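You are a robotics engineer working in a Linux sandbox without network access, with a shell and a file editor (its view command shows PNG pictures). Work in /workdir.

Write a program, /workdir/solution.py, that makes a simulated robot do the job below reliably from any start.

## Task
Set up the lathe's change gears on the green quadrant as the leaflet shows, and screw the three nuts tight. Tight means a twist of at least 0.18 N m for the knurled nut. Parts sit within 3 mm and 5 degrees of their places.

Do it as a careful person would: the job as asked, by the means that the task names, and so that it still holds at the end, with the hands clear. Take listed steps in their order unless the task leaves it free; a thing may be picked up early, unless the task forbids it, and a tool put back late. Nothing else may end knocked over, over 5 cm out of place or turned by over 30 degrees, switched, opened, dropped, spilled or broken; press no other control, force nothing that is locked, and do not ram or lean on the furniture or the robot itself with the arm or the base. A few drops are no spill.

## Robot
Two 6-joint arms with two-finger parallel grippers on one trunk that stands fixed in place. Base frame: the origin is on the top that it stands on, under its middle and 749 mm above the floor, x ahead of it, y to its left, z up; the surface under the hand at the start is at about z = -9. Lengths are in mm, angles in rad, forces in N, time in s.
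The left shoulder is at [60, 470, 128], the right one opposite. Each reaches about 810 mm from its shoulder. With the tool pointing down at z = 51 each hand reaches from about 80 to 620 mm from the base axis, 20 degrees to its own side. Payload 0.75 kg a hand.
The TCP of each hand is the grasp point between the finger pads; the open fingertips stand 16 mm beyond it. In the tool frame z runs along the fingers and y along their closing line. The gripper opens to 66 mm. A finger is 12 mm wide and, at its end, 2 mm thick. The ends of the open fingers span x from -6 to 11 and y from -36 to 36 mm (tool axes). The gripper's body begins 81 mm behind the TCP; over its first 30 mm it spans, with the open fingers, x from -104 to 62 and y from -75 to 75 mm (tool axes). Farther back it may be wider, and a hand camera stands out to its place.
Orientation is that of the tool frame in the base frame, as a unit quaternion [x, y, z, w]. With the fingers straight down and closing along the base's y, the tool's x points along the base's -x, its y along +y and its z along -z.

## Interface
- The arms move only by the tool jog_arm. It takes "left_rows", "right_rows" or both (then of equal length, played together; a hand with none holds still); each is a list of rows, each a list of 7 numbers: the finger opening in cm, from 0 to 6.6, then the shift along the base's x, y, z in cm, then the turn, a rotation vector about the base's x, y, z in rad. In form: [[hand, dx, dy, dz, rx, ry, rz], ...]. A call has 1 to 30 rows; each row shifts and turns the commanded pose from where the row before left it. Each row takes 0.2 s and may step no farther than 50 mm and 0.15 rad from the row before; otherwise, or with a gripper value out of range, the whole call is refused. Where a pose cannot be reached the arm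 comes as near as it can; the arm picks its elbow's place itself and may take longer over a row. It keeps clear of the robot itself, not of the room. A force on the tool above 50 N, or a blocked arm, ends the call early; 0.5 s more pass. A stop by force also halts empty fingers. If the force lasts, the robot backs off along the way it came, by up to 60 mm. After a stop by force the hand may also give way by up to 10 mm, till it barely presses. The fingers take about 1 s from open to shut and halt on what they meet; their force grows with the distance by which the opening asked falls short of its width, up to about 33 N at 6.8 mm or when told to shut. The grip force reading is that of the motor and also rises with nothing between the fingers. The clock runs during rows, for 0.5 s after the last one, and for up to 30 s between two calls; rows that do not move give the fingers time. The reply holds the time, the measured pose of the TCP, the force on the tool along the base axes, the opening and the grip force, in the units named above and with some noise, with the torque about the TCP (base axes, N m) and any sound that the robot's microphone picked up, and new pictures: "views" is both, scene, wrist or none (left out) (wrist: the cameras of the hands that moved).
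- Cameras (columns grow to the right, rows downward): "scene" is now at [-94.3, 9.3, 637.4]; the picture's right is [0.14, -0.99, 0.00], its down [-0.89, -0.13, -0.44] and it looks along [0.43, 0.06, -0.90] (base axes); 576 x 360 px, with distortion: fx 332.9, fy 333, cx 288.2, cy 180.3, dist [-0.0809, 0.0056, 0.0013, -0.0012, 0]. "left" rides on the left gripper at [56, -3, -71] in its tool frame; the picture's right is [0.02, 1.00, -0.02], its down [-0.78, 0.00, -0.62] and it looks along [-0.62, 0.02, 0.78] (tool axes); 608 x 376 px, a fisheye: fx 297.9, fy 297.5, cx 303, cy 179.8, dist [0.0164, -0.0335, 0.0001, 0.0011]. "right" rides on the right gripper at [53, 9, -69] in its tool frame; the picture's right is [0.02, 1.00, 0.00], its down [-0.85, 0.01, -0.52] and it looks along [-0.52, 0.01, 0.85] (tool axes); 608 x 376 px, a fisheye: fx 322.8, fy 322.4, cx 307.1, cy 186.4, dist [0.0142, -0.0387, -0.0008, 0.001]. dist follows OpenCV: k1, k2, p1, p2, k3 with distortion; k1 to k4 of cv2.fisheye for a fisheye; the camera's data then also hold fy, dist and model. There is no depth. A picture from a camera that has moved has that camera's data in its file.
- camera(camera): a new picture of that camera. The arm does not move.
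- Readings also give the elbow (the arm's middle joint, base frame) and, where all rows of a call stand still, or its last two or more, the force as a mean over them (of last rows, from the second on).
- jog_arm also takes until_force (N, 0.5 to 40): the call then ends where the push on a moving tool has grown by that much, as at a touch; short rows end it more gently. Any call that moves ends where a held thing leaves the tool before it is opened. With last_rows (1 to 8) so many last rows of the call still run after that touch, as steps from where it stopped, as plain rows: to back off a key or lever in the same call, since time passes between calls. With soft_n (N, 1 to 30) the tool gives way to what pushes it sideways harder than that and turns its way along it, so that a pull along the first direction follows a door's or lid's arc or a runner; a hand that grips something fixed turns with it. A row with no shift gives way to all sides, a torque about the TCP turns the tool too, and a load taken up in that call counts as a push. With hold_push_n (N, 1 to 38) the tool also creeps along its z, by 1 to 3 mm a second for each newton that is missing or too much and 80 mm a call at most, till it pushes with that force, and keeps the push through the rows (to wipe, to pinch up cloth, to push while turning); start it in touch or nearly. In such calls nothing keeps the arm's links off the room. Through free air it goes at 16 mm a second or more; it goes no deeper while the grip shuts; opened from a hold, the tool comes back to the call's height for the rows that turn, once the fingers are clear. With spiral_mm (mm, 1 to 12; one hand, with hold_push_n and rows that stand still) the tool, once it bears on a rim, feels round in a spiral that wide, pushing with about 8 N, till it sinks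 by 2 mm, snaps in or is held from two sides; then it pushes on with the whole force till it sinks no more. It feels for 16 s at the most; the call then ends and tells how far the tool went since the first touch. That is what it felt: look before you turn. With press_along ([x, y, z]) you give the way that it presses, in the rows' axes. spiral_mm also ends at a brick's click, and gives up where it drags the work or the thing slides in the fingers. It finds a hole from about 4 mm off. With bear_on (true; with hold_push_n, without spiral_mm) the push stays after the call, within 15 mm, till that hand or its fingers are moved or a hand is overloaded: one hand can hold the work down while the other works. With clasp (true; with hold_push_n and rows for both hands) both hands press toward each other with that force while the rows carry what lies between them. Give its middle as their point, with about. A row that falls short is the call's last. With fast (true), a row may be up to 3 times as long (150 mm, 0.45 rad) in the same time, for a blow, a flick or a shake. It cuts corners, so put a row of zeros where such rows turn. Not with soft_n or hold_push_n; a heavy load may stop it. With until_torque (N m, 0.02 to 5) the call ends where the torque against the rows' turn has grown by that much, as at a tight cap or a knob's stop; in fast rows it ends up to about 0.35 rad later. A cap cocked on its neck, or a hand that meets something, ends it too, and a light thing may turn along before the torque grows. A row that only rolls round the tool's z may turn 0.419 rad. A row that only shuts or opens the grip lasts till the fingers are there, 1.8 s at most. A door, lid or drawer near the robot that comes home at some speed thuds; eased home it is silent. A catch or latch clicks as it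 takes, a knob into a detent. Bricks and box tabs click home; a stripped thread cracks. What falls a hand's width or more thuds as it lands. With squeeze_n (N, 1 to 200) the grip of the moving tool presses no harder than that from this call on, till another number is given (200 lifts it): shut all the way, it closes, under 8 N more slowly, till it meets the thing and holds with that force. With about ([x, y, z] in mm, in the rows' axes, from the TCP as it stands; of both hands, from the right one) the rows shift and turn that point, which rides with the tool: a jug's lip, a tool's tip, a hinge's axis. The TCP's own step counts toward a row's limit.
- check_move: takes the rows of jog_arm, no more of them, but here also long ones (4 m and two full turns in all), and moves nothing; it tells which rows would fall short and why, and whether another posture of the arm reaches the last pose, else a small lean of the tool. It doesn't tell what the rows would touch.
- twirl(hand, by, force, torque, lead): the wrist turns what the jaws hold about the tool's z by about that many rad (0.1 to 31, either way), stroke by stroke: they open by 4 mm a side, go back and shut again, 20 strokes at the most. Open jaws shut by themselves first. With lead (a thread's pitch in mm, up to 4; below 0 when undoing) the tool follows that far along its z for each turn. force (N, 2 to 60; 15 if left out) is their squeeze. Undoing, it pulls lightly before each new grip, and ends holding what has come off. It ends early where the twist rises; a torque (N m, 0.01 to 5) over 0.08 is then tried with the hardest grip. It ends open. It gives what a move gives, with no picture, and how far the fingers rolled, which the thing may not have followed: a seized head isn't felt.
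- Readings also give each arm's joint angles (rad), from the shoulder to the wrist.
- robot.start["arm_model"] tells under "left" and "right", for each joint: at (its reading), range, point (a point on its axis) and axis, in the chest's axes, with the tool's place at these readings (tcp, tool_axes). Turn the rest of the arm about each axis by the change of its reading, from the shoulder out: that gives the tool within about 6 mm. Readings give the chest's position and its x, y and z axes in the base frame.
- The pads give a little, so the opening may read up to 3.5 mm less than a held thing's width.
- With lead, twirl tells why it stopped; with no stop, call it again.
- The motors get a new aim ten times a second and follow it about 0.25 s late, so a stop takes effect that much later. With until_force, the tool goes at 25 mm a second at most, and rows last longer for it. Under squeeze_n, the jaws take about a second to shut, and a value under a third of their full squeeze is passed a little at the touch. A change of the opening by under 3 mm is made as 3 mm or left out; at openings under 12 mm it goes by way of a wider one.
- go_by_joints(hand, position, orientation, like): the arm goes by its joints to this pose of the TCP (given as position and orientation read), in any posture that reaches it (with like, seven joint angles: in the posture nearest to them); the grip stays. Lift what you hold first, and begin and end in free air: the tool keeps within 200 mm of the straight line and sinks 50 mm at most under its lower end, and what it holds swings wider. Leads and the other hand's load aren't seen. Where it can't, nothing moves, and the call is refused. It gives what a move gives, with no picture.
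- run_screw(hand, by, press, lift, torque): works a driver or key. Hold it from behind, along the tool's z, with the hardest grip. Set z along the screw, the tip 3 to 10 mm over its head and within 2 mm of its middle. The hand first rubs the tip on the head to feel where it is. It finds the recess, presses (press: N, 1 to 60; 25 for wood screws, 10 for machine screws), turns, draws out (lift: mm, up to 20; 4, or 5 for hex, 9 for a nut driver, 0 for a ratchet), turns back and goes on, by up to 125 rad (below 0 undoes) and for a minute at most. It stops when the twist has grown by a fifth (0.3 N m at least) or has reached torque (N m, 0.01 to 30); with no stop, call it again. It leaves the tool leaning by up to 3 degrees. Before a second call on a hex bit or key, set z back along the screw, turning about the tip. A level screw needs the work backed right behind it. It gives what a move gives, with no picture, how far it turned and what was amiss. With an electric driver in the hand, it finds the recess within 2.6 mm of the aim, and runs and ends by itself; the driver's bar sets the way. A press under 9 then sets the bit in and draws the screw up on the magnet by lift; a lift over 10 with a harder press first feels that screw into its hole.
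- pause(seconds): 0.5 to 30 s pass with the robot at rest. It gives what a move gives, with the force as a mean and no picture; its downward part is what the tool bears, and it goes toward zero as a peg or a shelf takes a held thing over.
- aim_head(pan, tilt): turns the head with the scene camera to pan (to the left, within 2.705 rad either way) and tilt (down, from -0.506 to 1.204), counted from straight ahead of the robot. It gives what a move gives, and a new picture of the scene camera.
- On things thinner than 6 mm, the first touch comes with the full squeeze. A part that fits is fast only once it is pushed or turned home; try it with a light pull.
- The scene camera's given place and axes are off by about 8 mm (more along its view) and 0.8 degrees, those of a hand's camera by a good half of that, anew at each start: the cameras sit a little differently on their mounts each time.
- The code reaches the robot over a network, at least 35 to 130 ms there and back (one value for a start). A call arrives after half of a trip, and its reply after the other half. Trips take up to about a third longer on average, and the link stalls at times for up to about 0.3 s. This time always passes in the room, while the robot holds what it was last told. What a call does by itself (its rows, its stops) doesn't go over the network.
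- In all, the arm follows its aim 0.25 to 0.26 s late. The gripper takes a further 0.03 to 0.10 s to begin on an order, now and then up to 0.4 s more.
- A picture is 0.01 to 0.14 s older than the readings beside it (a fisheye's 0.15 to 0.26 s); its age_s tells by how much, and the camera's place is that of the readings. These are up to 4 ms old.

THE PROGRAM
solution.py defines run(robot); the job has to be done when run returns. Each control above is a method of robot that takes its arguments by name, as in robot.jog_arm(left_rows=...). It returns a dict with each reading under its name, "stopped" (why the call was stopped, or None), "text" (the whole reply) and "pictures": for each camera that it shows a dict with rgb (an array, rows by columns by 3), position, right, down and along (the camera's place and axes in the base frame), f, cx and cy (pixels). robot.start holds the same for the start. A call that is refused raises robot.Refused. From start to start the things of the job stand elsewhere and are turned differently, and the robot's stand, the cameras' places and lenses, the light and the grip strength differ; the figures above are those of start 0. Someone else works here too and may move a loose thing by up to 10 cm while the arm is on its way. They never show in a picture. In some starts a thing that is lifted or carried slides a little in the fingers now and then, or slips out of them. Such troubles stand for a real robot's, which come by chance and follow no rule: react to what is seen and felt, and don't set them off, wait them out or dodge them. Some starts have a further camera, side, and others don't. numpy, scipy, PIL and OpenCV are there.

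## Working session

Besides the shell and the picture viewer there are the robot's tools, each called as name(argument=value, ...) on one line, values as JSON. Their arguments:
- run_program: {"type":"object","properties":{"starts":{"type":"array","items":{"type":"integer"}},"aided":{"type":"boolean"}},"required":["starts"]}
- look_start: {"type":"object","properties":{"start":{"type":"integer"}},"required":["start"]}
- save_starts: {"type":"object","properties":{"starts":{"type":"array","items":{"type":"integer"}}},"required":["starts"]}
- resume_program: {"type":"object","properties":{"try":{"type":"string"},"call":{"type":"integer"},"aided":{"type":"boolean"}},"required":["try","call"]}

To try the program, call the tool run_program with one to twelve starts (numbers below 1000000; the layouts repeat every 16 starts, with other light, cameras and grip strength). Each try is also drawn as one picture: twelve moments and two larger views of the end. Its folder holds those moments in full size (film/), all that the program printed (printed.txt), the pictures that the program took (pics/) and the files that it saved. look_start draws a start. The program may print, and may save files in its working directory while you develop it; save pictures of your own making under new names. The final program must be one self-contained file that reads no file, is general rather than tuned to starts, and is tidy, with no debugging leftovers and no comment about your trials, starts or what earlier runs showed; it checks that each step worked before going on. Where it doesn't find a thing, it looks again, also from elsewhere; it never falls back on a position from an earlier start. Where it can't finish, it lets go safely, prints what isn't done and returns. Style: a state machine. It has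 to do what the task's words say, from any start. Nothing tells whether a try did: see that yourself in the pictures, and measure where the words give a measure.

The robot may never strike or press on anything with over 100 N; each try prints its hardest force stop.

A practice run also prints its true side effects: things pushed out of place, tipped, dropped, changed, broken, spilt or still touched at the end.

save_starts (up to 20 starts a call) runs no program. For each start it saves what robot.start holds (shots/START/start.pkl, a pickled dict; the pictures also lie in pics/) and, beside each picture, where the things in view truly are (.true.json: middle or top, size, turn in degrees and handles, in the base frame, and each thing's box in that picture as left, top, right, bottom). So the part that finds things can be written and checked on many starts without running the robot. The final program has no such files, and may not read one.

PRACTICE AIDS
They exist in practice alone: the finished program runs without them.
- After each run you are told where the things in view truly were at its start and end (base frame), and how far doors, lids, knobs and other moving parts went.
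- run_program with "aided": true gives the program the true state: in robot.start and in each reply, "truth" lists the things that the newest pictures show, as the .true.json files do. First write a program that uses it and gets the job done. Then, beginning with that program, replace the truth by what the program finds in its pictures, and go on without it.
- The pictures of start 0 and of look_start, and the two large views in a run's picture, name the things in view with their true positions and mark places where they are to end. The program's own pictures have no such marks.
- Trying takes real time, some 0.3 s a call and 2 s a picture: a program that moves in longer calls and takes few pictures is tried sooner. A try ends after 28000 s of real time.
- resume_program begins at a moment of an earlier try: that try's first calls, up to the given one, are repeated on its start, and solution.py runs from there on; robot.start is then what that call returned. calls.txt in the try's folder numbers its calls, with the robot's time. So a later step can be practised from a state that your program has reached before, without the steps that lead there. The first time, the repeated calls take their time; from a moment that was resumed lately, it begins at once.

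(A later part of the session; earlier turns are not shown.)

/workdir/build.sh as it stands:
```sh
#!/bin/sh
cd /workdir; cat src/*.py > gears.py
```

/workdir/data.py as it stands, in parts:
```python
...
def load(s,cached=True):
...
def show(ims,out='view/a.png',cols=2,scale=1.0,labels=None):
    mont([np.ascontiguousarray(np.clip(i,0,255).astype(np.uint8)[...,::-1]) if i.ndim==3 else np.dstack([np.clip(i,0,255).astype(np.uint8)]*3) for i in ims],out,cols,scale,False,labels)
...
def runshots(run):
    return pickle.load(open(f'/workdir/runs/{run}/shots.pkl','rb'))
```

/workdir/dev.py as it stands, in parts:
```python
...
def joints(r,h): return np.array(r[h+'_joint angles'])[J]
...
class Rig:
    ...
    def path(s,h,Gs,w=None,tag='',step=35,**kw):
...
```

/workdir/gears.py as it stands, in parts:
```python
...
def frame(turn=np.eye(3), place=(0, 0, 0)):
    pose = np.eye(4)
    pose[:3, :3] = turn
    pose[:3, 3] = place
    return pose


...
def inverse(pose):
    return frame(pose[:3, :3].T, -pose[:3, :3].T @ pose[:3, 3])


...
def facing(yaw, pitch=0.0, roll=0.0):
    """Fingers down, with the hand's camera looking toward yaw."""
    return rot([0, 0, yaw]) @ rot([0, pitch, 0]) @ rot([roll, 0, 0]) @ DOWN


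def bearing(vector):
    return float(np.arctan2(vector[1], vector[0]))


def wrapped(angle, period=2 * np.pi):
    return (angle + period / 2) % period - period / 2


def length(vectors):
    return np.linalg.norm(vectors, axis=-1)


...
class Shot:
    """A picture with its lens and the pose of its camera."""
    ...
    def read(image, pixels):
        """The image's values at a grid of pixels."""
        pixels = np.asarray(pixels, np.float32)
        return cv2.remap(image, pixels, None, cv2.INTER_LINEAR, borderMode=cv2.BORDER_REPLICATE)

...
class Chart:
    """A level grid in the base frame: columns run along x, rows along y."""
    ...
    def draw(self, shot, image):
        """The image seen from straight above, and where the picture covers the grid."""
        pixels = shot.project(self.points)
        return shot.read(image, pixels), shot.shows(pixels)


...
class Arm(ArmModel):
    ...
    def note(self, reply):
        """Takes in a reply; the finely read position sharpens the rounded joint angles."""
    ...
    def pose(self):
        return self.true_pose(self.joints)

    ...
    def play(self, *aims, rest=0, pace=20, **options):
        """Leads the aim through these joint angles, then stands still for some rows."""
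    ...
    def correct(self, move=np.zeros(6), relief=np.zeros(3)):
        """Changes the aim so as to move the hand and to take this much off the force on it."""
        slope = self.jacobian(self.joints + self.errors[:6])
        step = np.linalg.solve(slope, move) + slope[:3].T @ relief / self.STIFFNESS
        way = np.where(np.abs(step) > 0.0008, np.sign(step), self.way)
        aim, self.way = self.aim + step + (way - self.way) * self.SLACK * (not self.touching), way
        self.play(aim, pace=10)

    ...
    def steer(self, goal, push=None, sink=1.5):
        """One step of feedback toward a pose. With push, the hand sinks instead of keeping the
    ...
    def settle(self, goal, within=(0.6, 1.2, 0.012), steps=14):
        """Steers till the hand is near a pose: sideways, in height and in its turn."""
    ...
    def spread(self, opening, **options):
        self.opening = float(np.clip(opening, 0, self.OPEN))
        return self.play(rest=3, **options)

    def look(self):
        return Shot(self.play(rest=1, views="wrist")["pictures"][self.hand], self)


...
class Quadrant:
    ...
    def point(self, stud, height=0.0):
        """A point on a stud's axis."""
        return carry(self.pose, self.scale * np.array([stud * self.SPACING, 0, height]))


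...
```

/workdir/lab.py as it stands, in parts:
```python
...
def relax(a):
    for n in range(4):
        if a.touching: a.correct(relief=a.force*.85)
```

```bash
cd /workdir && head -22 runs/020_start0/printed.txt
```

```text
 [-0.8  0.6  8. ] [-2.9  3.7] [-0.8  2.4 -0.1] [-0.07, 0.09, -0.03] 23.0 -0.42 -8 
 [-0.2  0.3  9. ] [-1.3  0.5] [-1.6 -0.8 -2.3] [-0.02, 0.02, 0.06] 23.0 0.07 5 
 [0.  0.5 7.4] [-0.8  1. ] [-1.7 -3.2  3.6] [0.0, -0.03, 0.05] 23.0 0.57 3 
 [0.6 0.1 7.2] [-2.6 -4.6] [-2.  -4.5  6.6] [0.19, 0.02, 0.08] 23.0 1.07 5 
 [ 1.2 -0.6  7.3] [-4.5 -6.2] [-2.1 -2.4  9.5] [0.21, 0.08, 0.05] 23.0 1.57 4 
 [ 1.  -1.2  7.1] [-3.8 -9.1] [-2.8 -6.8  6.7] [0.15, 0.05, 0.08] 23.0 2.07 5 
 [ 0.6 -1.9  7. ] [ -5.1 -12. ] [-4.3 -6.7  8.5] [0.06, 0.12, 0.12] 23.0 2.58 -1 
open [-1.9 -2.5  6.9] [-10.7 -18.1] [1.3 2.7 0.6] [0.04, -0.06, 0.01] 33.3 2.58 -4 
back [-3.5 -4.9  4. ] [-16.1 -25.6] [-0.1  0.1  0.4] [0.06, 0.01, -0.09] 33.3 -2.59 -13 
regrip [ 0.5 -0.7  7.2] [-3.1 -2.2] [2.1 7.8 0.2] [-0.1, 0.07, 0.06] 23.0 -2.58 -6 
 [ 0.6 -1.1  7.1] [-4.5 -0.5] [ 1.6  2.5 -0.4] [0.04, -0.1, 0.02] 23.0 -2.10 7 
 [ 0.3 -1.9  6.9] [-4.9 -1.9] [ 1.1 -0.4  2.2] [0.22, -0.02, 0.05] 23.0 -1.60 8 
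 [-0.3 -2.2  6.8] [-5.1 -2.3] [-1.3 -3.   3.7] [0.24, -0.12, 0.08] 23.0 -1.10 5 
 [-0.5 -2.   6.6] [-5.6 -4.3] [-1.1 -3.9  6.5] [0.16, -0.03, 0.09] 23.0 -0.60 4 
 [-1.  -1.8  6.5] [-6.6 -1.8] [-0.8 -1.9  9.8] [0.05, 0.13, 0.04] 23.0 -0.09 3 
 [-1.7 -1.6  6.4] [-9.1 -3.6] [-1.9 -3.4  8. ] [0.15, 0.01, 0.05] 23.0 0.40 6 
 [-1.8 -1.   6.2] [-7.9 -2.3] [-2.1 -4.2  8.7] [0.12, 0.08, 0.05] 23.0 0.90 8 
 [-1.5 -0.2  6.1] [-7.4 -0.8] [-0.3  0.5  5.7] [0.08, 0.08, 0.03] 23.0 1.40 6 
 [-1.1  0.2  6. ] [-6.7  1.2] [-0.6 -1.7  6.5] [0.26, 0.0, 0.05] 23.0 1.90 5 
 [-0.7  0.3  5.9] [-7.1  0.4] [ 0.4  3.4 11.7] [0.06, 0.13, 0.04] 23.0 2.40 6 
open [0.5 2.7 6.2] [-1.3 12.1] [1.6 5.2 0.1] [0.0, 0.03, 0.01] 33.0 2.41 -5 
back [0.3 0.8 7.7] [-1.8  7. ] [ 0.5  0.6 -1.6] [0.04, 0.01, -0.08] 33.0 -2.59 -13 
```

```bash
cd /workdir && cat > solution.py <<'EOF'
import sys; sys.path.insert(0,'/workdir')
from lab import *
def run(robot):
    rec=runshots('017_start0'); _,sh,p=rec[-1]; a=sh.arm; a.robot=robot; a.note(robot.start)
    q=load(0)[1].quadrant; X=q.point(-1,32); grip=inverse(a.pose)@p.pose
    def say(t=''):
        r=a.reply; print(t,(a.pose@grip)[:3,3]-X,a.pose[:2,2]*1e3,a.force,r['right_ft_torque'],a.width,'%.2f %.0f'%(a.joints[5],1e3*(a.aim[5]-a.joints[5])),r.get('heard',''))
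    say(); e=np.eye(6)[5]
    G=lambda z:frame(facing(bearing(a.pose[:3,1])-np.pi/2),np.r_[X[:2],z])
    for stroke in range(9):
        hard=0
        while a.joints[5]<2.3 and hard<8:
            a.steer(G(0),5,.5)
            a.play(a.aim+(.1 if hard else .5)*e,pace=45)
            if stroke>3: say()
            hard+=abs(a.reply['right_ft_torque'][2])>.15
        if hard>=8: break
        relax(a); z=a.pose[2,3]; say('end'); a.spread(33); say('open'); a.correct(np.r_[0,0,16,0,0,0]); a.play(a.aim-(a.aim[5]+2.7)*e,pace=60); say('back')
        a.settle(G(z+13),(1.5,2,.02)); a.settle(G(z),(.8,.8,.012)); a.spread(0); say('regrip')
        if a.width<15: break
    a.play(rest=3); say(); relax(a); a.spread(33); say(); a.look()
EOF
```

```text
(no output)
```

resume_program(try="017_start0", call=766, aided=true)

```text
start 0: the program ran to its end; ended at 1032 s after 204 calls; force stops 0; side effects: the hand isn't clear of cg bar; picture: runs/021_start0/film.png
truly, at the start (base frame, mm): steel change gear middle [325.0, -265.0, -4.0], turned -83.0 degrees; iron change gear middle [143.0, 320.0, -4.0], turned -15.0 degrees; brass change gear middle [153.0, -89.0, -4.0], turned -74.0 degrees; fibre change gear middle [374.0, 235.0, -4.0], turned 95.0 degrees; gear bush middle [128.0, -15.0, 3.0], turned -51.0 degrees; gear bush middle [19.0, 196.0, 3.0], turned -174.0 degrees; gear bush middle [125.0, 98.0, 3.0], turned -96.0 degrees; spacer collar middle [409.0, 75.0, -4.0], turned -26.0 degrees; spacer collar middle [351.0, 17.0, -4.0], turned -72.0 degrees; tie bar middle [305.0, 134.0, -5.0], turned 94.0 degrees; knurled nut middle [358.0, -30.0, -2.0], turned 124.0 degrees; knurled nut middle [442.0, -158.0, -2.0], turned -57.0 degrees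; knurled nut middle [308.0, -74.0, -2.0], turned 43.0 degrees; nylon change gear middle [229.0, 272.0, -4.0], turned -26.0 degrees; leaflet middle [580.0, 56.0, 131.0], turned -81.0 degrees
truly, at the end (base frame, mm): steel change gear middle [221.0, 57.0, 29.0], turned -18.0 degrees; iron change gear middle [232.0, 17.0, 29.0], turned -32.0 degrees; brass change gear middle [232.0, 17.0, 39.0], turned -48.0 degrees; fibre change gear middle [243.0, -24.0, 39.0], turned 57.0 degrees; gear bush middle [222.0, 57.0, 33.0], turned -147.0 degrees; spacer collar middle [222.0, 57.0, 39.0], turned -90.0 degrees; tie bar middle [232.0, 17.0, 49.0], turned 105.0 degrees; knurled nut middle [221.0, 57.0, 61.0], turned 24.0 degrees; knurled nut middle [442.0, -158.0, -2.0], turned -57.0 degrees; knurled nut middle [308.0, -74.0, -2.0], turned 43.0 degrees; nylon change gear middle [229.0, 272.0, -4.0], turned -26.0 degrees; leaflet middle [580.0, 56.0, 131.0], turned -81.0 degrees; tool box middle [444.0, 706.0, 17.0], turned -99.0 degrees
4.8 -6.9] [-2.9 -8.9  5.9] [-0.01, 0.07, 0.02] 23.4 1.29 1 
 [-0.9 -0.2  1.8] [-4.4 -5.9] [-2.4 -5.9  4.4] [-0.06, 0.12, 0.04] 23.4 1.79 1 
 [-0.5 -0.2  1.7] [-2.3 -4.9] [-1.4 -1.9 11.1] [-0.24, 0.23, 0.02] 23.4 2.29 1 
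 [-0.2 -0.5  1.3] [-0.7 -2.3] [-2.  -8.2  1.7] [-0.09, 0.27, 0.01] 23.4 2.79 -0 
end [-0.2 -0.5  1.3] [-0.7 -2.3] [-2.  -8.2  1.7] [-0.09, 0.27, 0.01] 23.4 2.79 -0 
open [ 4.1 -0.4  0.8] [ 6.2 -2.1] [-2.  -6.3 -0.5] [-0.06, 0.03, 0.06] 33.3 2.79 -8 
back [ 4.6 -1.3 13.3] [ 0.9 -6.7] [-1.7 -2.7 -0.5] [0.01, -0.01, -0.03] 33.3 -2.69 -14 
regrip [ 0.  -0.8 -0.3] [ 4.4 -2.4] [2.  7.  0.5] [-0.13, -0.12, 0.02] 23.4 -2.68 -7 
 [-0.  -1.1 -0.3] [ 3.4 -5.1] [ 0.1 -3.  -0.3] [-0.04, -0.02, 0.07] 23.4 -2.19 4 
 [-0.2 -1.5 -0.4] [ 2.8 -6.5] [-0.2 -3.   0.6] [0.01, 0.06, 0.04] 23.4 -1.69 2 
 [-0.3 -1.8 -0.7] [ 0.9 -7.3] [-0.4 -3.6  5.3] [0.0, 0.04, 0.07] 23.4 -1.19 -1 
 [-0.6 -1.8 -0.8] [-1.4 -7. ] [-1.8 -8.4  1.9] [-0.01, 0.08, 0.1] 23.4 -0.69 3 
 [-1.1 -1.5 -0.9] [-2.3 -4.2] [ 0.3 -3.4  7.7] [-0.25, 0.13, 0.18] 23.4 -0.19 4 
 [-1.3 -1.4 -0.8] [-2.2 -5.9] [ -2.6 -10.9  -0.1] [-0.06, 0.13, 0.03] 23.4 -0.09 3 
 [-1.4 -1.4 -0.8] [ -3.7 -10.7] [ -3.4 -13.7   6.8] [-0.11, 0.22, 0.07] 23.4 0.01 4 
 [-1.4 -1.3 -0.9] [ -3.6 -10.5] [ -2.5 -10.5   4.9] [-0.24, 0.13, 0.34] 23.4 0.10 13 
 [-1.4 -1.2 -0.9] [ -3.5 -10.6] [ -2.4 -12.3   6.5] [0.0, 0.25, 0.11] 23.4 0.21 8 
 [-1.4 -1.2 -0.9] [ -3.5 -10.5] [-2.1 -6.   9.5] [-0.11, 0.17, 0.16] 23.4 0.31 9 
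 [-1.4 -1.1 -0.9] [-2.8 -8.6] [-1.1 -6.2  4.9] [-0.09, 0.18, 0.15] 23.4 0.41 9 
 [-1.3 -0.9 -0.9] [-0.1 -6.1] [-1.5 -6.8  7.6] [0.04, 0.29, 0.1] 23.4 0.51 3 
 [-1.4 -0.9 -0.9] [-1.8 -5.7] [-1.5 -6.5  7. ] [0.11, 0.26, 0.2] 23.4 0.60 11 
 [-1.4 -0.8 -0.8] [-2.1 -6.8] [-3.  -5.7  3.9] [-0.07, 0.24, 0.17] 23.4 0.71 5 
 [-1.3 -0.8 -0.8] [-2.7 -8.9] [-3.7 -8.9 11.8] [0.07, 0.39, 0.18] 23.4 0.81 6 
 [-1.3 -0.7 -0.8] [-2.8 -9.3] [-3.4 -7.   7.8] [0.05, 0.31, 0.15] 23.4 0.91 3 
 [-1.2 -0.6 -0.7] [-2.6 -8.9] [ -3.3 -10.3   3.7] [0.09, 0.24, 0.1] 23.4 1.01 -2 
 [-1.2 -0.6 -0.7] [-2.4 -8.5] [-2.9 -7.4  6.7] [-0.07, 0.16, 0.06] 23.4 1.11 4 
 [-1.1 -0.5 -0.7] [-0.6 -8.7] [-3.  -6.8  9.8] [-0.07, 0.22, 0.09] 23.4 1.21 -2 
 [-1.  -0.5 -0.7] [-0.6 -8.7] [-2.4 -8.   1.4] [0.07, 0.26, 0.3] 23.4 1.30 6 
 [-0.9 -0.5 -0.7] [-0.3 -7.7] [-1.8 -4.2  9.3] [-0.11, 0.28, 0.33] 23.4 1.40 4 
 [-0.9 -0.5 -0.7] [-0.1 -7.2] [-1.7 -4.4  8.5] [0.03, 0.2, 0.31] 23.4 1.41 2 
 [-0.1  1.2  0.5] [2.5 0.4] [ 0.2 -0.5 -1.6] [-0.02, 0.03, 0.02] 33.3 1.41 -1
```

```bash
cd /workdir && python3 - <<'EOF'
t=open('solution.py').read()
t=t[:t.index("    for stroke")]+'''    for stroke in range(6):
        while a.joints[5]<(2.3 if stroke<5 else -1.5):
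            a.steer(G(0),5,.5); a.play(a.aim+.5*e,pace=45)
        if stroke==5: break
        relax(a); z=a.pose[2,3]; a.spread(33); a.correct(np.r_[0,0,16,0,0,0]); a.play(a.aim-(a.aim[5]+2.7)*e,pace=60)
        a.settle(G(z+13),(1.5,2,.02)); a.settle(G(z),(.8,.8,.012)); a.spread(0)
    a.play(rest=1); print(a.reply['clock']); pickle.dump((a,X,grip),open('state.pkl','wb'))
    for n in range(24):
        r=a.play(a.aim+.1*e,rest=2,views='wrist'); t=[t for t in r['truth'] if t['name']=='knurled nut' and t['centre'][2]>40]
        if n==0: print(t)
        print('%.2f %.0f'%(a.joints[5],1e3*(a.aim[5]-a.joints[5])),r['right_ft_torque'][2],t and (t[0]['yaw'],t[0]['centre'][2]),r.get('heard',''))
'''
open('solution.py','w').write(t)
EOF
```

```text
(no output)
```

resume_program(try="017_start0", call=766, aided=true)

```text
start 0: the program ran to its end; ended at 1042 s after 200 calls; force stops 0; side effects: cg nut is still touched; picture: runs/022_start0/film.png
truly, at the start (base frame, mm): steel change gear middle [325.0, -265.0, -4.0], turned -83.0 degrees; iron change gear middle [143.0, 320.0, -4.0], turned -15.0 degrees; brass change gear middle [153.0, -89.0, -4.0], turned -74.0 degrees; fibre change gear middle [374.0, 235.0, -4.0], turned 95.0 degrees; gear bush middle [128.0, -15.0, 3.0], turned -51.0 degrees; gear bush middle [19.0, 196.0, 3.0], turned -174.0 degrees; gear bush middle [125.0, 98.0, 3.0], turned -96.0 degrees; spacer collar middle [409.0, 75.0, -4.0], turned -26.0 degrees; spacer collar middle [351.0, 17.0, -4.0], turned -72.0 degrees; tie bar middle [305.0, 134.0, -5.0], turned 94.0 degrees; knurled nut middle [358.0, -30.0, -2.0], turned 124.0 degrees; knurled nut middle [442.0, -158.0, -2.0], turned -57.0 degrees; knurled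 nut middle [308.0, -74.0, -2.0], turned 43.0 degrees; nylon change gear middle [229.0, 272.0, -4.0], turned -26.0 degrees; leaflet middle [580.0, 56.0, 131.0], turned -81.0 degrees
truly, at the end (base frame, mm): steel change gear middle [221.0, 57.0, 29.0], turned -18.0 degrees; iron change gear middle [232.0, 17.0, 29.0], turned -32.0 degrees; brass change gear middle [232.0, 17.0, 39.0], turned -48.0 degrees; fibre change gear middle [243.0, -24.0, 39.0], turned 57.0 degrees; gear bush middle [221.0, 57.0, 33.0], turned -146.0 degrees; spacer collar middle [221.0, 57.0, 39.0], turned -90.0 degrees; tie bar middle [232.0, 16.0, 49.0], turned 105.0 degrees; knurled nut middle [221.0, 57.0, 61.0], turned 21.0 degrees; knurled nut middle [442.0, -158.0, -2.0], turned -57.0 degrees; knurled nut middle [308.0, -74.0, -2.0], turned 43.0 degrees; nylon change gear middle [229.0, 272.0, -4.0], turned -26.0 degrees; leaflet middle [580.0, 56.0, 131.0], turned -81.0 degrees; tool box middle [444.0, 706.0, 17.0], turned -99.0 degrees
 [-0.8  0.6  8. ] [-2.9  3.7] [-0.8  2.4 -0.1] [-0.07, 0.09, -0.03] 23.0 -0.42 -8 
1007.9
[{'name': 'knurled nut', 'centre': [221.0, 57.0, 62.0], 'size': [25.0, 25.0, 14.0], 'yaw': 152.0, 'tilt': 0, 'foot_top_z': [55.0, 69.0]}]
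-1.08 -2 0.08 (152.0, 62.0) 
-0.98 -2 0.04 (147.0, 62.0) 
-0.88 -1 0.04 (141.0, 62.0) 
-0.78 -2 0.06 (135.0, 62.0) 
-0.68 -4 0.06 (129.0, 62.0) 
-0.58 -3 0.05 (124.0, 62.0) 
-0.48 -4 0.06 (118.0, 62.0) 
-0.39 -0 0.07 (112.0, 62.0) 
-0.28 -2 0.05 (107.0, 62.0) 
-0.18 -1 0.03 (101.0, 62.0) 
-0.09 1 0.03 (95.0, 62.0) 
0.01 2 0.09 (90.0, 62.0) 
0.11 1 0.06 (84.0, 62.0) 
0.21 3 0.1 (78.0, 62.0) 
0.31 5 0.05 (73.0, 61.0) 
0.42 -1 0.05 (67.0, 61.0) 
0.51 1 0.05 (61.0, 61.0) 
0.61 3 0.02 (55.0, 61.0) 
0.71 -0 0.05 (50.0, 61.0) 
0.81 2 0.01 (44.0, 61.0) 
0.91 5 0.06 (38.0, 61.0) 
1.01 2 0.09 (32.0, 61.0) 
1.11 4 0.07 (27.0, 61.0) 
1.21 6 0.04 (21.0, 61.0)
```

```bash
cd /workdir && tail -2 runs/022_start0/calls.txt; cat > solution.py <<'EOF'
import sys; sys.path.insert(0,'/workdir')
from lab import *
def run(robot):
    a,X,grip=pickle.load(open('/workdir/runs/022_start0/state.pkl','rb')); a.robot=robot; a.note(robot.start); e=np.eye(6)[5]; a.aim=a.aim+2.4*e
    G=lambda z:frame(facing(bearing(a.pose[:3,1])-np.pi/2),np.r_[X[:2],z])
    def step(d):
        r=a.play(a.aim+d*e,rest=2,views='wrist'); t=[t for t in r['truth'] if t['name']=='knurled nut' and t['centre'][2]>40]
        print('%.2f %.0f'%(a.joints[5],1e3*(a.aim[5]-a.joints[5])),r['right_ft_torque'][2],'%.1f'%((a.pose@grip)[2,3]-X[2]),a.force[2],t and (t[0]['yaw'],t[0]['foot_top_z']),r.get('heard',''))
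        return t[0]['yaw']
    y=0; still=0
    for stroke in range(3):
        while a.joints[5]<2.5 and still<8:
            if not still: a.steer(G(0),5,.5)
            y0,y=y,step(.05 if still else .3); still+=abs(wrapped(y-y0,360))<12
        if still: break
        relax(a); z=a.pose[2,3]+1.5; a.spread(33); a.correct(np.r_[0,0,16,0,0,0]); a.play(a.aim-(a.aim[5]+2.7)*e,pace=60)
        a.settle(G(z+13),(1.5,2,.02)); a.settle(G(z),(.8,.8,.012)); a.spread(0)
    pickle.dump((a,X,grip),open('state.pkl','wb'))
EOF
```

```text
965 1040.3 s jog_arm
966 1041.8 s jog_arm
```

resume_program(try="022_start0", call=966, aided=true)

```text
start 0: the program ran to its end; ended at 1053 s after 9 calls; force stops 0; side effects: cg nut is still touched; picture: runs/023_start0/film.png
truly, at the start (base frame, mm): steel change gear middle [325.0, -265.0, -4.0], turned -83.0 degrees; iron change gear middle [143.0, 320.0, -4.0], turned -15.0 degrees; brass change gear middle [153.0, -89.0, -4.0], turned -74.0 degrees; fibre change gear middle [374.0, 235.0, -4.0], turned 95.0 degrees; gear bush middle [128.0, -15.0, 3.0], turned -51.0 degrees; gear bush middle [19.0, 196.0, 3.0], turned -174.0 degrees; gear bush middle [125.0, 98.0, 3.0], turned -96.0 degrees; spacer collar middle [409.0, 75.0, -4.0], turned -26.0 degrees; spacer collar middle [351.0, 17.0, -4.0], turned -72.0 degrees; tie bar middle [305.0, 134.0, -5.0], turned 94.0 degrees; knurled nut middle [358.0, -30.0, -2.0], turned 124.0 degrees; knurled nut middle [442.0, -158.0, -2.0], turned -57.0 degrees; knurled nut middle [308.0, -74.0, -2.0], turned 43.0 degrees; nylon change gear middle [229.0, 272.0, -4.0], turned -26.0 degrees; leaflet middle [580.0, 56.0, 131.0], turned -81.0 degrees
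truly, at the end (base frame, mm): steel change gear middle [221.0, 57.0, 29.0], turned -18.0 degrees; iron change gear middle [232.0, 17.0, 29.0], turned -32.0 degrees; brass change gear middle [232.0, 17.0, 39.0], turned -48.0 degrees; fibre change gear middle [243.0, -24.0, 39.0], turned 57.0 degrees; gear bush middle [221.0, 57.0, 33.0], turned -146.0 degrees; spacer collar middle [221.0, 57.0, 39.0], turned -90.0 degrees; tie bar middle [232.0, 16.0, 49.0], turned 105.0 degrees; knurled nut middle [221.0, 57.0, 61.0], turned -16.0 degrees; knurled nut middle [442.0, -158.0, -2.0], turned -57.0 degrees; knurled nut middle [308.0, -74.0, -2.0], turned 43.0 degrees; nylon change gear middle [229.0, 272.0, -4.0], turned -26.0 degrees; leaflet middle [580.0, 56.0, 131.0], turned -81.0 degrees; tool box middle [444.0, 706.0, 17.0], turned -99.0 degrees
1.51 0 0.02 3.5 -0.29 (4.0, [54.0, 68.0]) 
1.55 1 0.02 3.5 0.17 (1.0, [54.0, 68.0]) 
1.60 7 0.02 3.2 -0.18 (-1.0, [54.0, 68.0]) 
1.65 5 0.05 3.2 -0.12 (-4.0, [54.0, 68.0]) 
1.70 4 0.04 3.2 -0.12 (-7.0, [54.0, 68.0]) 
1.76 0 0.04 3.1 -0.08 (-10.0, [54.0, 68.0]) 
1.80 3 0.05 3.1 0.23 (-13.0, [54.0, 68.0]) 
1.85 2 0.02 3.1 0.33 (-16.0, [54.0, 68.0])
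```

```bash
cd /workdir && sed -i 's/    y=0; still=0/    y=90; still=0/' solution.py
```

```text
(no output)
```

resume_program(try="022_start0", call=966, aided=true)

```text
start 0: the program ran to its end; ended at 1169 s after 99 calls; force stops 0; side effects: cg nut is still touched; picture: runs/024_start0/film.png
truly, at the start (base frame, mm): steel change gear middle [325.0, -265.0, -4.0], turned -83.0 degrees; iron change gear middle [143.0, 320.0, -4.0], turned -15.0 degrees; brass change gear middle [153.0, -89.0, -4.0], turned -74.0 degrees; fibre change gear middle [374.0, 235.0, -4.0], turned 95.0 degrees; gear bush middle [128.0, -15.0, 3.0], turned -51.0 degrees; gear bush middle [19.0, 196.0, 3.0], turned -174.0 degrees; gear bush middle [125.0, 98.0, 3.0], turned -96.0 degrees; spacer collar middle [409.0, 75.0, -4.0], turned -26.0 degrees; spacer collar middle [351.0, 17.0, -4.0], turned -72.0 degrees; tie bar middle [305.0, 134.0, -5.0], turned 94.0 degrees; knurled nut middle [358.0, -30.0, -2.0], turned 124.0 degrees; knurled nut middle [442.0, -158.0, -2.0], turned -57.0 degrees; knurled nut middle [308.0, -74.0, -2.0], turned 43.0 degrees; nylon change gear middle [229.0, 272.0, -4.0], turned -26.0 degrees; leaflet middle [580.0, 56.0, 131.0], turned -81.0 degrees
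truly, at the end (base frame, mm): steel change gear middle [221.0, 57.0, 29.0], turned -18.0 degrees; iron change gear middle [232.0, 17.0, 29.0], turned -32.0 degrees; brass change gear middle [232.0, 17.0, 39.0], turned -48.0 degrees; fibre change gear middle [243.0, -24.0, 39.0], turned 57.0 degrees; gear bush middle [221.0, 57.0, 33.0], turned -146.0 degrees; spacer collar middle [221.0, 57.0, 39.0], turned -90.0 degrees; tie bar middle [232.0, 16.0, 49.0], turned 105.0 degrees; knurled nut middle [221.0, 57.0, 60.0], turned -141.0 degrees; knurled nut middle [442.0, -158.0, -2.0], turned -57.0 degrees; knurled nut middle [308.0, -74.0, -2.0], turned 43.0 degrees; nylon change gear middle [229.0, 272.0, -4.0], turned -26.0 degrees; leaflet middle [580.0, 56.0, 131.0], turned -81.0 degrees; tool box middle [444.0, 706.0, 17.0], turned -99.0 degrees
1.51 0 0.01 3.5 -0.29 (4.0, [54.0, 68.0]) 
1.80 3 0.03 2.9 1.25 (-13.0, [54.0, 68.0]) 
2.10 2 0.03 2.7 9.41 (-30.0, [54.0, 68.0]) 
2.40 5 0.07 3.0 0.03 (-47.0, [54.0, 68.0]) 
2.69 5 0.02 2.9 0.47 (-64.0, [54.0, 68.0]) 
-2.39 3 0.03 3.3 2.13 (-81.0, [54.0, 68.0]) 
-2.09 1 0.03 3.2 3.7 (-98.0, [54.0, 68.0]) 
-1.79 -1 0.08 3.1 3.4 (-116.0, [54.0, 68.0]) 
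-1.49 1 0.06 3.0 7.07 (-133.0, [54.0, 68.0]) 
-1.19 0 0.05 2.9 2.33 (-150.0, [54.0, 68.0]) 
-0.89 2 0.02 2.9 10.89 (-168.0, [54.0, 68.0]) 
-0.59 2 0.04 2.8 11.85 (175.0, [54.0, 68.0]) 
-0.29 1 0.08 2.7 5.48 (157.0, [54.0, 67.0]) 
0.01 0 0.07 2.7 0.19 (140.0, [54.0, 67.0]) 
0.30 6 0.04 2.6 5.31 (123.0, [54.0, 67.0]) 
0.61 4 0.04 2.5 6.3 (106.0, [53.0, 67.0]) 
0.90 9 0.1 2.5 0.16 (89.0, [53.0, 67.0]) 
1.21 2 0.05 2.4 4.09 (71.0, [53.0, 67.0]) 
1.50 9 0.04 2.3 8.72 (54.0, [53.0, 67.0]) 
1.81 0 0.08 2.2 0.87 (36.0, [53.0, 67.0]) 
2.10 9 0.09 2.1 8.21 (19.0, [53.0, 67.0]) 
2.41 5 0.04 2.1 6.26 (2.0, [53.0, 67.0]) 
2.70 6 0.01 2.0 5.03 (-15.0, [53.0, 67.0]) 
-2.39 1 0.08 3.1 -0.44 (-32.0, [53.0, 67.0]) 
-2.09 2 0.1 3.0 1.16 (-50.0, [53.0, 67.0]) 
-1.79 7 0.05 2.9 5.16 (-67.0, [53.0, 67.0]) 
-1.48 -0 0.01 3.0 6.44 (-84.0, [53.0, 67.0]) 
-1.19 3 0.03 2.9 1.22 (-101.0, [53.0, 67.0]) 
-0.89 7 0.07 2.8 14.63 (-118.0, [53.0, 67.0]) 
-0.60 14 0.26 2.7 2.99 (-135.0, [53.0, 66.0]) 
-0.29 8 0.25 2.6 4.45 (-137.0, [53.0, 66.0]) 
-0.24 8 0.29 2.6 3.72 (-138.0, [53.0, 66.0]) 
-0.19 11 0.3 2.6 3.12 (-140.0, [53.0, 66.0]) 
-0.15 14 0.26 2.5 4.46 (-140.0, [53.0, 66.0]) 
-0.09 10 0.3 2.7 4.85 (-140.0, [53.0, 66.0]) 
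-0.05 14 0.27 2.7 1.54 (-140.0, [53.0, 66.0]) 
0.00 14 0.27 2.6 2.03 (-140.0, [53.0, 66.0]) 
0.05 15 0.19 2.4 1.78 (-141.0, [53.0, 66.0])
```

save_starts(starts=[16,17,18,19,20,21,22,23,24,25,26,27,28,29,30,31,32,33,34,35])

```text
shots/16: start.pkl, pics/000_scene.true.json, pics/000_right.true.json, pics/000_left.true.json
shots/17: start.pkl, pics/000_scene.true.json, pics/000_right.true.json, pics/000_left.true.json
shots/18: start.pkl, 
shots/19: start.pkl, pics/000_scene.true.json, pics/000_right.true.json, pics/000_left.true.json
shots/20: start.pkl, pics/000_scene.true.json, pics/000_right.true.json, pics/000_left.true.json
shots/21: start.pkl, pics/000_scene.true.json, pics/000_right.true.json, pics/000_left.true.json
shots/22: start.pkl, 
shots/23: start.pkl, pics/000_scene.true.json, pics/000_right.true.json, pics/000_left.true.json
shots/24: start.pkl, pics/000_scene.true.json, pics/000_right.true.json, pics/000_left.true.json
shots/25: start.pkl, pics/000_scene.true.json, pics/000_right.true.json, pics/000_left.true.json, pics/000_side.true.json
shots/26: start.pkl, pics/000_scene.true.json, pics/000_right.true.json, pics/000_left.true.json
shots/27: start.pkl, pics/000_scene.true.json, pics/000_right.true.json, pics/000_left.true.json
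shots/28: start.pkl, pics/000_scene.true.json, pics/000_right.true.json, pics/000_left.true.json
shots/29: start.pkl, pics/000_scene.true.json, pics/000_right.true.json, pics/000_left.true.json
shots/30: start.pkl, pics/000_scene.true.json, pics/000_right.true.json, pics/000_left.true.json
shots/31: start.pkl, pics/000_scene.true.json, pics/000_right.true.json, pics/000_left.true.json
shots/32: start.pkl, pics/000_scene.true.json, pics/000_right.true.json, pics/000_left.true.json
shots/33: start.pkl, pics/000_scene.true.json, pics/000_right.true.json, pics/000_left.true.json
shots/34: start.pkl, pics/000_scene.true.json, pics/000_right.true.json, pics/000_left.true.json
shots/35: start.pkl, pics/000_scene.true.json, pics/000_right.true.json, pics/000_left.true.json
```

```bash
cd /workdir && python3 - <<'EOF'
import json,glob
def T(s):
    D={}
    for f in glob.glob(f'shots/{s}/pics/*.true.json'):
        j=json.load(open(f)); j=j if isinstance(j,list) else j.get('things',j)
        for t in j: D[(t['name'],tuple(t.get('centre',t.get('top'))))]=t
    return D
for s in(0,16,32,1,17,33):
    print(s,sorted((k[0].split()[0][:4],int(k[1][0]),int(k[1][1]),int(t['yaw'])) for k,t in T(s).items()))
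for s in range(36):
    o=[(k,t.get('tilt')) for k,t in T(s).items() if t.get('tilt') and k[0]!='leaflet']
    if o: print(s,o)
print([ (s,[t['size'] for k,t in T(s).items() if k[0]=='tie bar']) for s in (0,16,32,1,17,33)])
EOF
```

```text
0 [('bras', 153, -89, -74), ('fibr', 374, 235, 95), ('gear', 19, 196, -174), ('gear', 125, 98, -96), ('gear', 128, -15, -51), ('iron', 143, 320, -15), ('knur', 308, -74, 43), ('knur', 358, -30, 124), ('knur', 442, -158, -57), ('leaf', 580, 56, -81), ('nylo', 229, 272, -26), ('spac', 351, 17, -72), ('spac', 409, 75, -26), ('stee', 325, -265, -83), ('tie', 305, 134, 94)]
16 [('bras', 153, -89, -74), ('fibr', 374, 235, 95), ('gear', 20, 196, -174), ('gear', 125, 98, -96), ('gear', 128, -15, -51), ('iron', 143, 320, -15), ('knur', 308, -75, 43), ('knur', 358, -30, 124), ('knur', 442, -158, -57), ('leaf', 580, 56, -81), ('nylo', 229, 272, -26), ('spac', 351, 17, -72), ('spac', 409, 75, -26), ('stee', 325, -265, -83), ('tie', 305, 133, 94)]
32 [('bras', 153, -89, -74), ('fibr', 374, 235, 95), ('gear', 19, 196, -174), ('gear', 125, 98, -96), ('gear', 128, -15, -51), ('iron', 143, 320, -15), ('knur', 308, -74, 43), ('knur', 358, -30, 124), ('knur', 442, -158, -57), ('leaf', 580, 56, -81), ('nylo', 229, 272, -26), ('spac', 351, 17, -72), ('spac', 409, 75, -26), ('stee', 325, -265, -83), ('tie', 305, 134, 94)]
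1 [('bras', 314, -243, 7), ('fibr', 337, -137, -138), ('gear', 47, 171, -91), ('gear', 232, 274, -107), ('gear', 417, 135, 9), ('iron', 220, 102, -72), ('knur', 91, -80, -120), ('knur', 231, -332, -143), ('knur', 312, -369, -129), ('leaf', 583, -127, -109), ('nylo', 441, 192, -44), ('spac', 183, -4, 54), ('spac', 292, 101, -92), ('stee', 239, -228, -130), ('tie', 363, -21, -121)]
17 [('bras', 314, -243, 7), ('fibr', 337, -137, -138), ('gear', 47, 171, -91), ('gear', 232, 274, -107), ('gear', 417, 135, 9), ('iron', 220, 102, -72), ('knur', 91, -80, -120), ('knur', 231, -332, -143), ('knur', 313, -369, -129), ('leaf', 583, -127, -109), ('nylo', 441, 192, -44), ('spac', 183, -4, 54), ('spac', 292, 101, -92), ('stee', 239, -228, -130), ('tie', 363, -20, -121)]
33 [('bras', 314, -243, 7), ('fibr', 337, -137, -138), ('gear', 47, 171, -91), ('gear', 232, 274, -107), ('gear', 417, 135, 9), ('iron', 220, 102, -72), ('knur', 91, -80, -120), ('knur', 231, -332, -143), ('knur', 313, -369, -129), ('leaf', 583, -127, -109), ('nylo', 441, 192, -44), ('spac', 183, -4, 54), ('spac', 292, 101, -92), ('stee', 239, -228, -130), ('tie', 363, -20, -121)]
[(0, [[111.0, 22.0, 8.0]]), (16, [[111.0, 22.0, 8.0]]), (32, [[111.0, 22.0, 8.0]]), (1, [[119.0, 23.0, 8.0]]), (17, [[119.0, 23.0, 8.0]]), (33, [[119.0, 23.0, 8.0]])]
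```

```bash
cd /workdir && export OMP_NUM_THREADS=1 OPENBLAS_NUM_THREADS=1 && ./build.sh && cat mont.py && cat t_cal.py && python3 - <<'EOF'
from data import *
ims=[]
for s in (2,5,7,8):
    arms,scene,shots=load(s); ims.append(scene.rgb)
show(ims,cols=2,scale=1.5)
EOF
```

```text
import sys,cv2,numpy as np,os
def mont(files,out,cols=3,scale=1.0,flip=True,labels=None):
    ims=[]
    for i,f in enumerate(files):
        im=cv2.imread(f) if isinstance(f,str) else f
        if flip and isinstance(f,str) and ('left' in f or 'right' in f): im=im[::-1,::-1].copy()
        if scale!=1: im=cv2.resize(im,None,fx=scale,fy=scale,interpolation=cv2.INTER_CUBIC)
        im=np.ascontiguousarray(im)
        lab=labels[i] if labels else (os.path.basename(f) if isinstance(f,str) else '')
        cv2.putText(im,lab,(4,14),0,0.45,(0,255,255),1)
        ims.append(im)
    H=max(i.shape[0] for i in ims);W=max(i.shape[1] for i in ims)
    rows=(len(ims)+cols-1)//cols
    M=np.zeros((rows*H,cols*W,3),np.uint8)
    for k,im in enumerate(ims):
        M[k//cols*H:k//cols*H+im.shape[0],k%cols*W:k%cols*W+im.shape[1]]=im
    cv2.imwrite(out,M)
if __name__=='__main__':
    mont(sys.argv[4:],sys.argv[1],int(sys.argv[2]),float(sys.argv[3]))
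from data import *
import sys
for s in map(int,sys.argv[1:]):
    arms,scene,shots=load(s,False); cal=[x for x in shots if x.tag=='cal']; t=time.time()
    C=Calibration(list(arms.values()),scene,cal,-5.); n=C.solve()
    own=(C.values*C.spread)[C.shared:].reshape(-1,6)*[1,1,1,1e3,1e3,1e3]
    print(s,'t %.0f bench %.1f'%(time.time()-t,C.bench),scene.truth and scene.truth[0]['foot_top_z'][0],n,'own',own[1:].std(0))
    for h,a in arms.items(): print('    ',np.round(a.errors*np.r_[[1e3]*10,1,1,1,1e3,1e3,1e3],1).tolist())
    pickle.dump(dict({h:a.errors for h,a in arms.items()},scene=scene.pose,bench=C.bench,poses=[x.pose for x in cal]),open(f'cal{s}.pkl','wb'))
```

View /workdir/view/a.png

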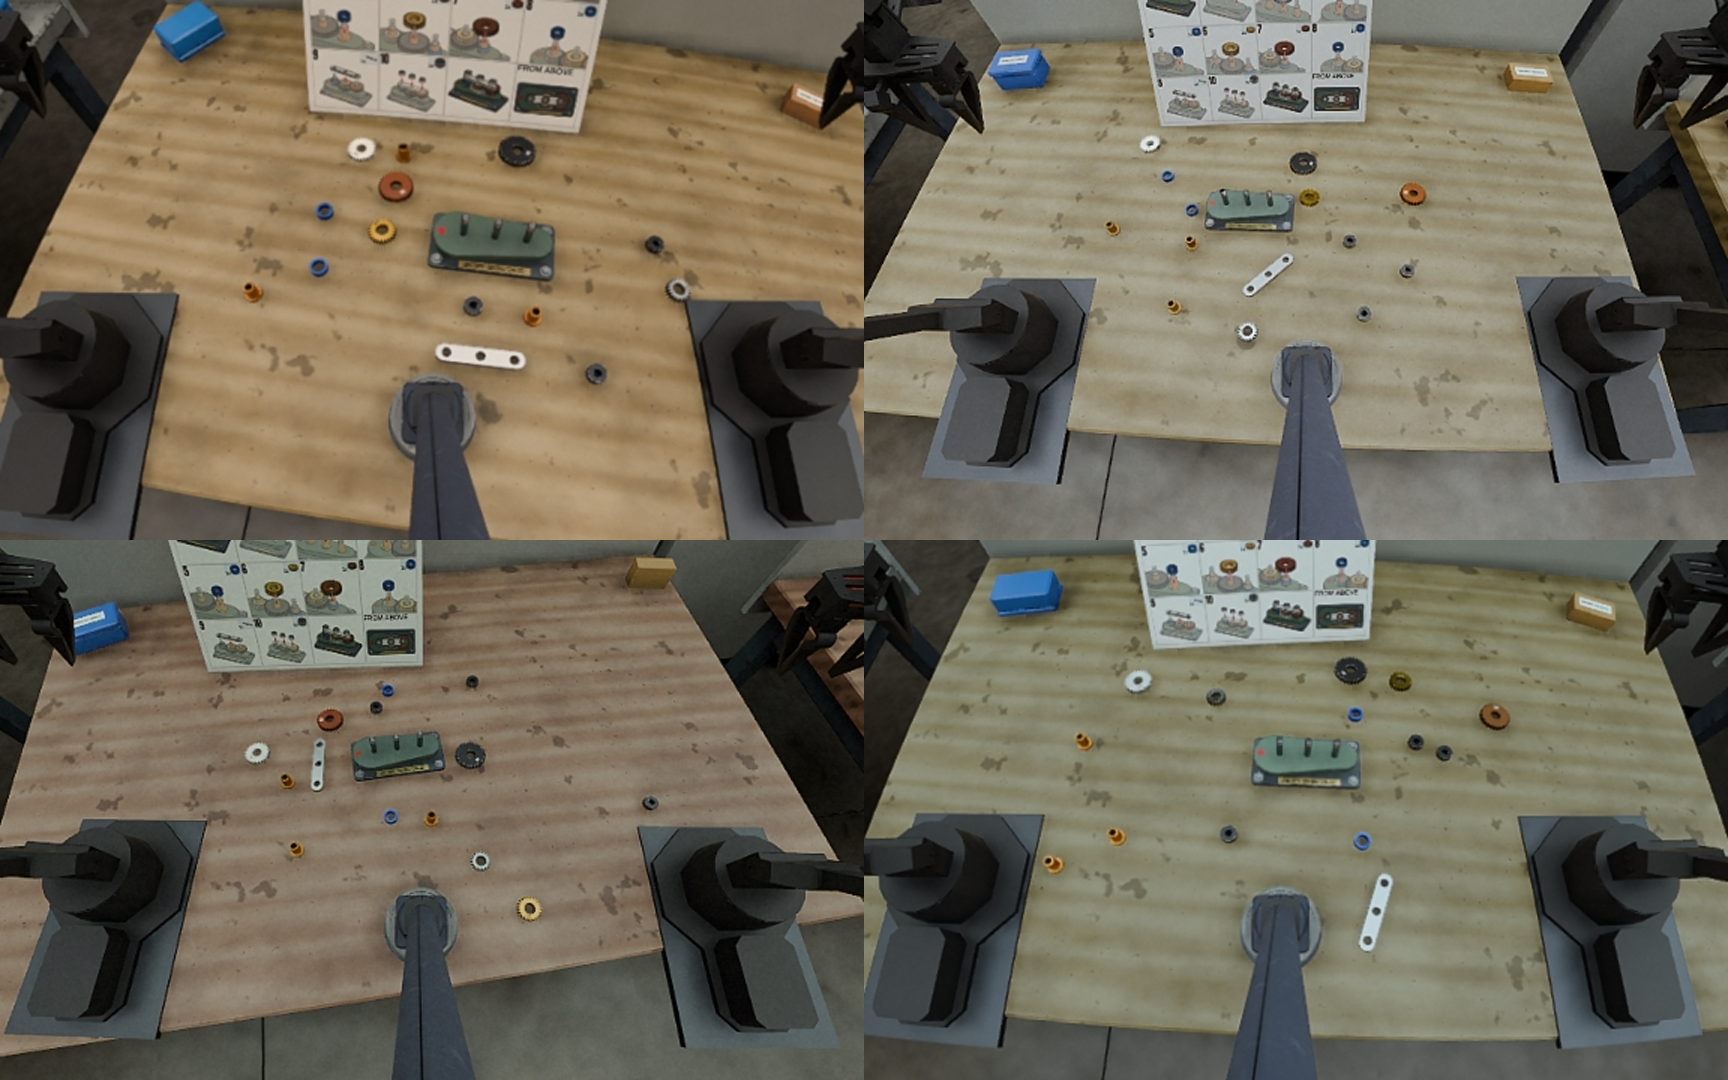

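```bash
cd /workdir && export OMP_NUM_THREADS=1 OPENBLAS_NUM_THREADS=1 && cat >> data.py <<'EOF'
def startshot(s):
    import json
    D=pickle.load(open(f'/workdir/shots/{s}/start.pkl','rb')); sh=Shot(D['pictures']['scene']); f=f'/workdir/shots/{s}/pics/000_scene.true.json'
    j=json.load(open(f)) if os.path.exists(f) else []; sh.truth=j if isinstance(j,list) else j['things']; sh.bench=-5.; return sh
EOF
cat > t_b.py <<'EOF'
from data import *
def strange(scene,z):
    chart=Chart((-160,-640),(720,640),z,2)
    hues,known=chart.draw(scene,scene.hues(0.5))
    middle=(np.abs(chart.points[...,:2]-(240,0))<(180,330)).all(-1)
    wood=np.median(hues[middle],axis=0)
    for tol in((.08,.14,.6),(.05,.09,.3),(.04,.07,.2)):
        w=((np.abs(hues-wood)<tol).all(-1)&known).astype(np.float32)[...,None]
        wood=(cv2.blur(cv2.blur(hues*w,(41,41)),(41,41))+1e-3*wood)/(cv2.blur(cv2.blur(w,(41,41)),(41,41))[...,None]+1e-3)
    return chart,hues-wood,known
if __name__=='__main__':
    ims=[]
    for s in (2,5,7,8):
        arms,scene,shots=load(s); c,d,k=strange(scene,scene.bench)
        ims.append(np.abs(d/[.06,.1,.4]).transpose(1,0,2)[::-1,::-1]*128)
    show(ims,cols=2,scale=1.2)
EOF
python3 t_b.py
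```

```text
(no output)
```

View /workdir/view/a.png

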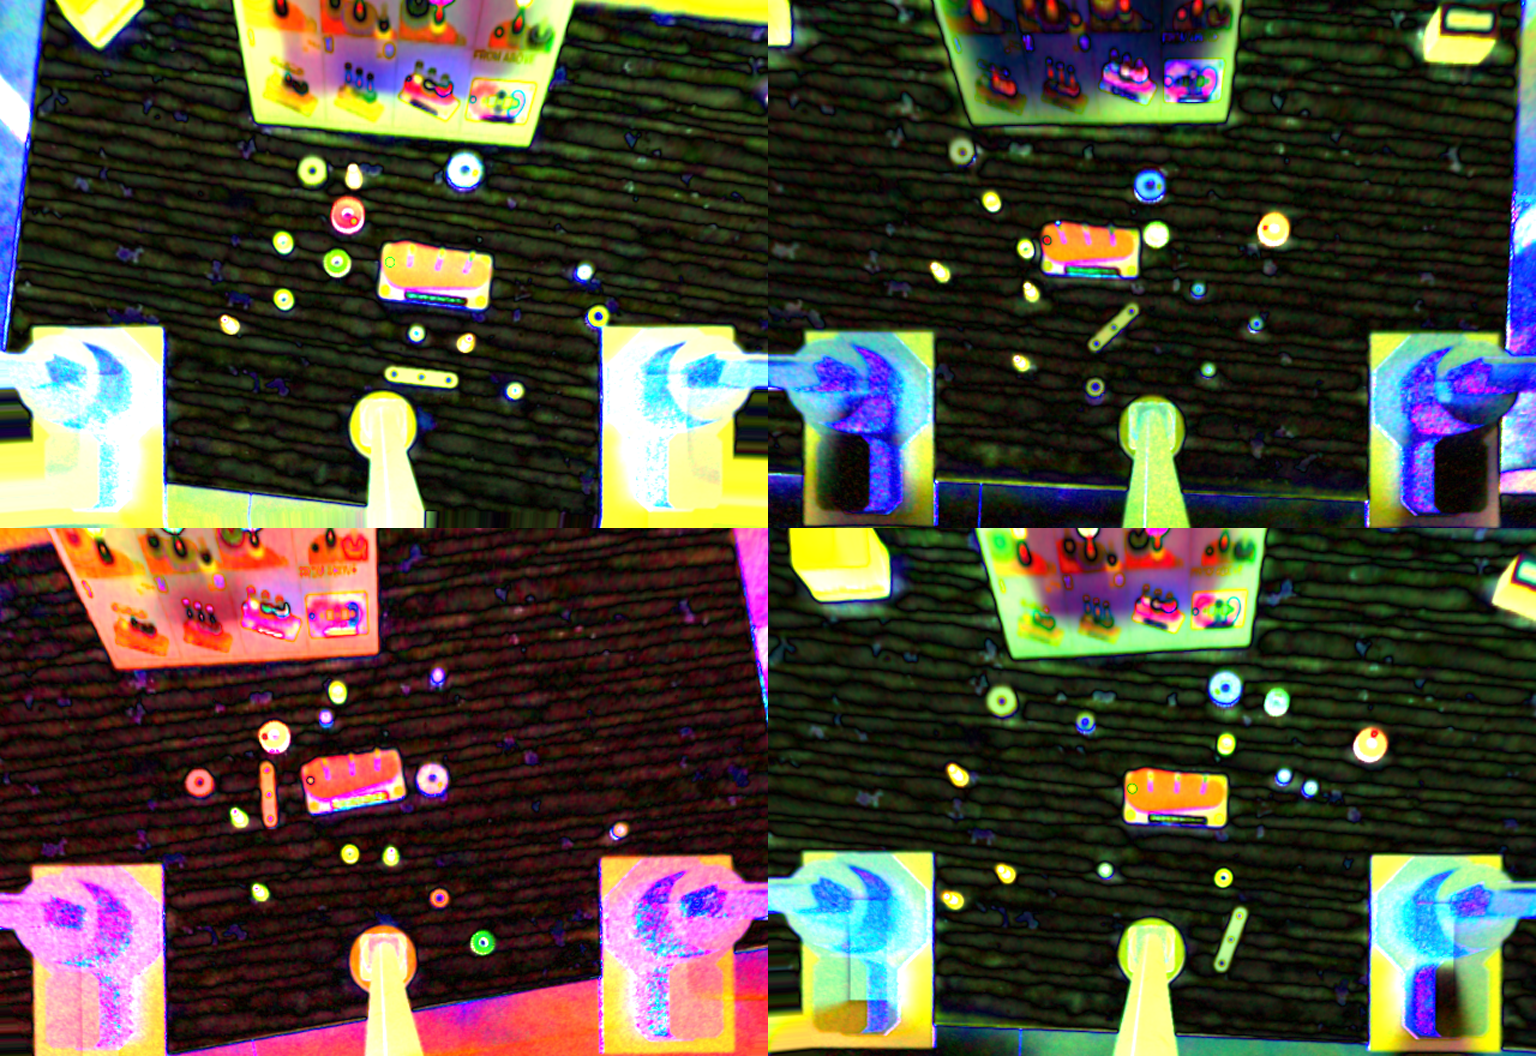

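```bash
cd /workdir && export OMP_NUM_THREADS=1 OPENBLAS_NUM_THREADS=1 && cat > t_b.py <<'EOF'
from data import *
from scipy.ndimage import binary_fill_holes
def strange(scene,z):
    chart=Chart((-160,-640),(720,640),z,2)
    hues,known=chart.draw(scene,scene.hues(0.7))
    x,y=np.moveaxis(np.clip((chart.points[...,:2]-(240,0))/(300,480),-1.1,1.1),-1,0)
    terms=np.dstack([x**0,x,y,x*x,x*y,y*y])
    zone=(np.abs(x)<1)&(np.abs(y)<1)&known
    middle=(np.abs(x)<.6)&(np.abs(y)<.7)
    wood=middle&(np.abs(hues-np.median(hues[middle],axis=0))<(.06,.1,.3)).all(-1)
    for _ in range(5):
        odd=hues-terms@np.linalg.lstsq(terms[wood],hues[wood],rcond=None)[0]
        m=length(odd@np.linalg.cholesky(np.linalg.inv(np.cov(odd[wood].T)+np.diag([.006,.008,.05])**2)))
        wood=zone&(m<2.8)
    return chart,odd,m,known,hues
if __name__=='__main__':
    ims=[]
    for s in (2,5,7,8,0,4,6,10):
        arms,scene,shots=load(s); c,d,m,k,_=strange(scene,scene.bench)
        ims.append(np.dstack([m>3,m>4,m>5.5]).transpose(1,0,2)[::-1,::-1]*255)
    show(ims,cols=3,scale=.85)
EOF
python3 t_b.py
```

```text
(no output)
```

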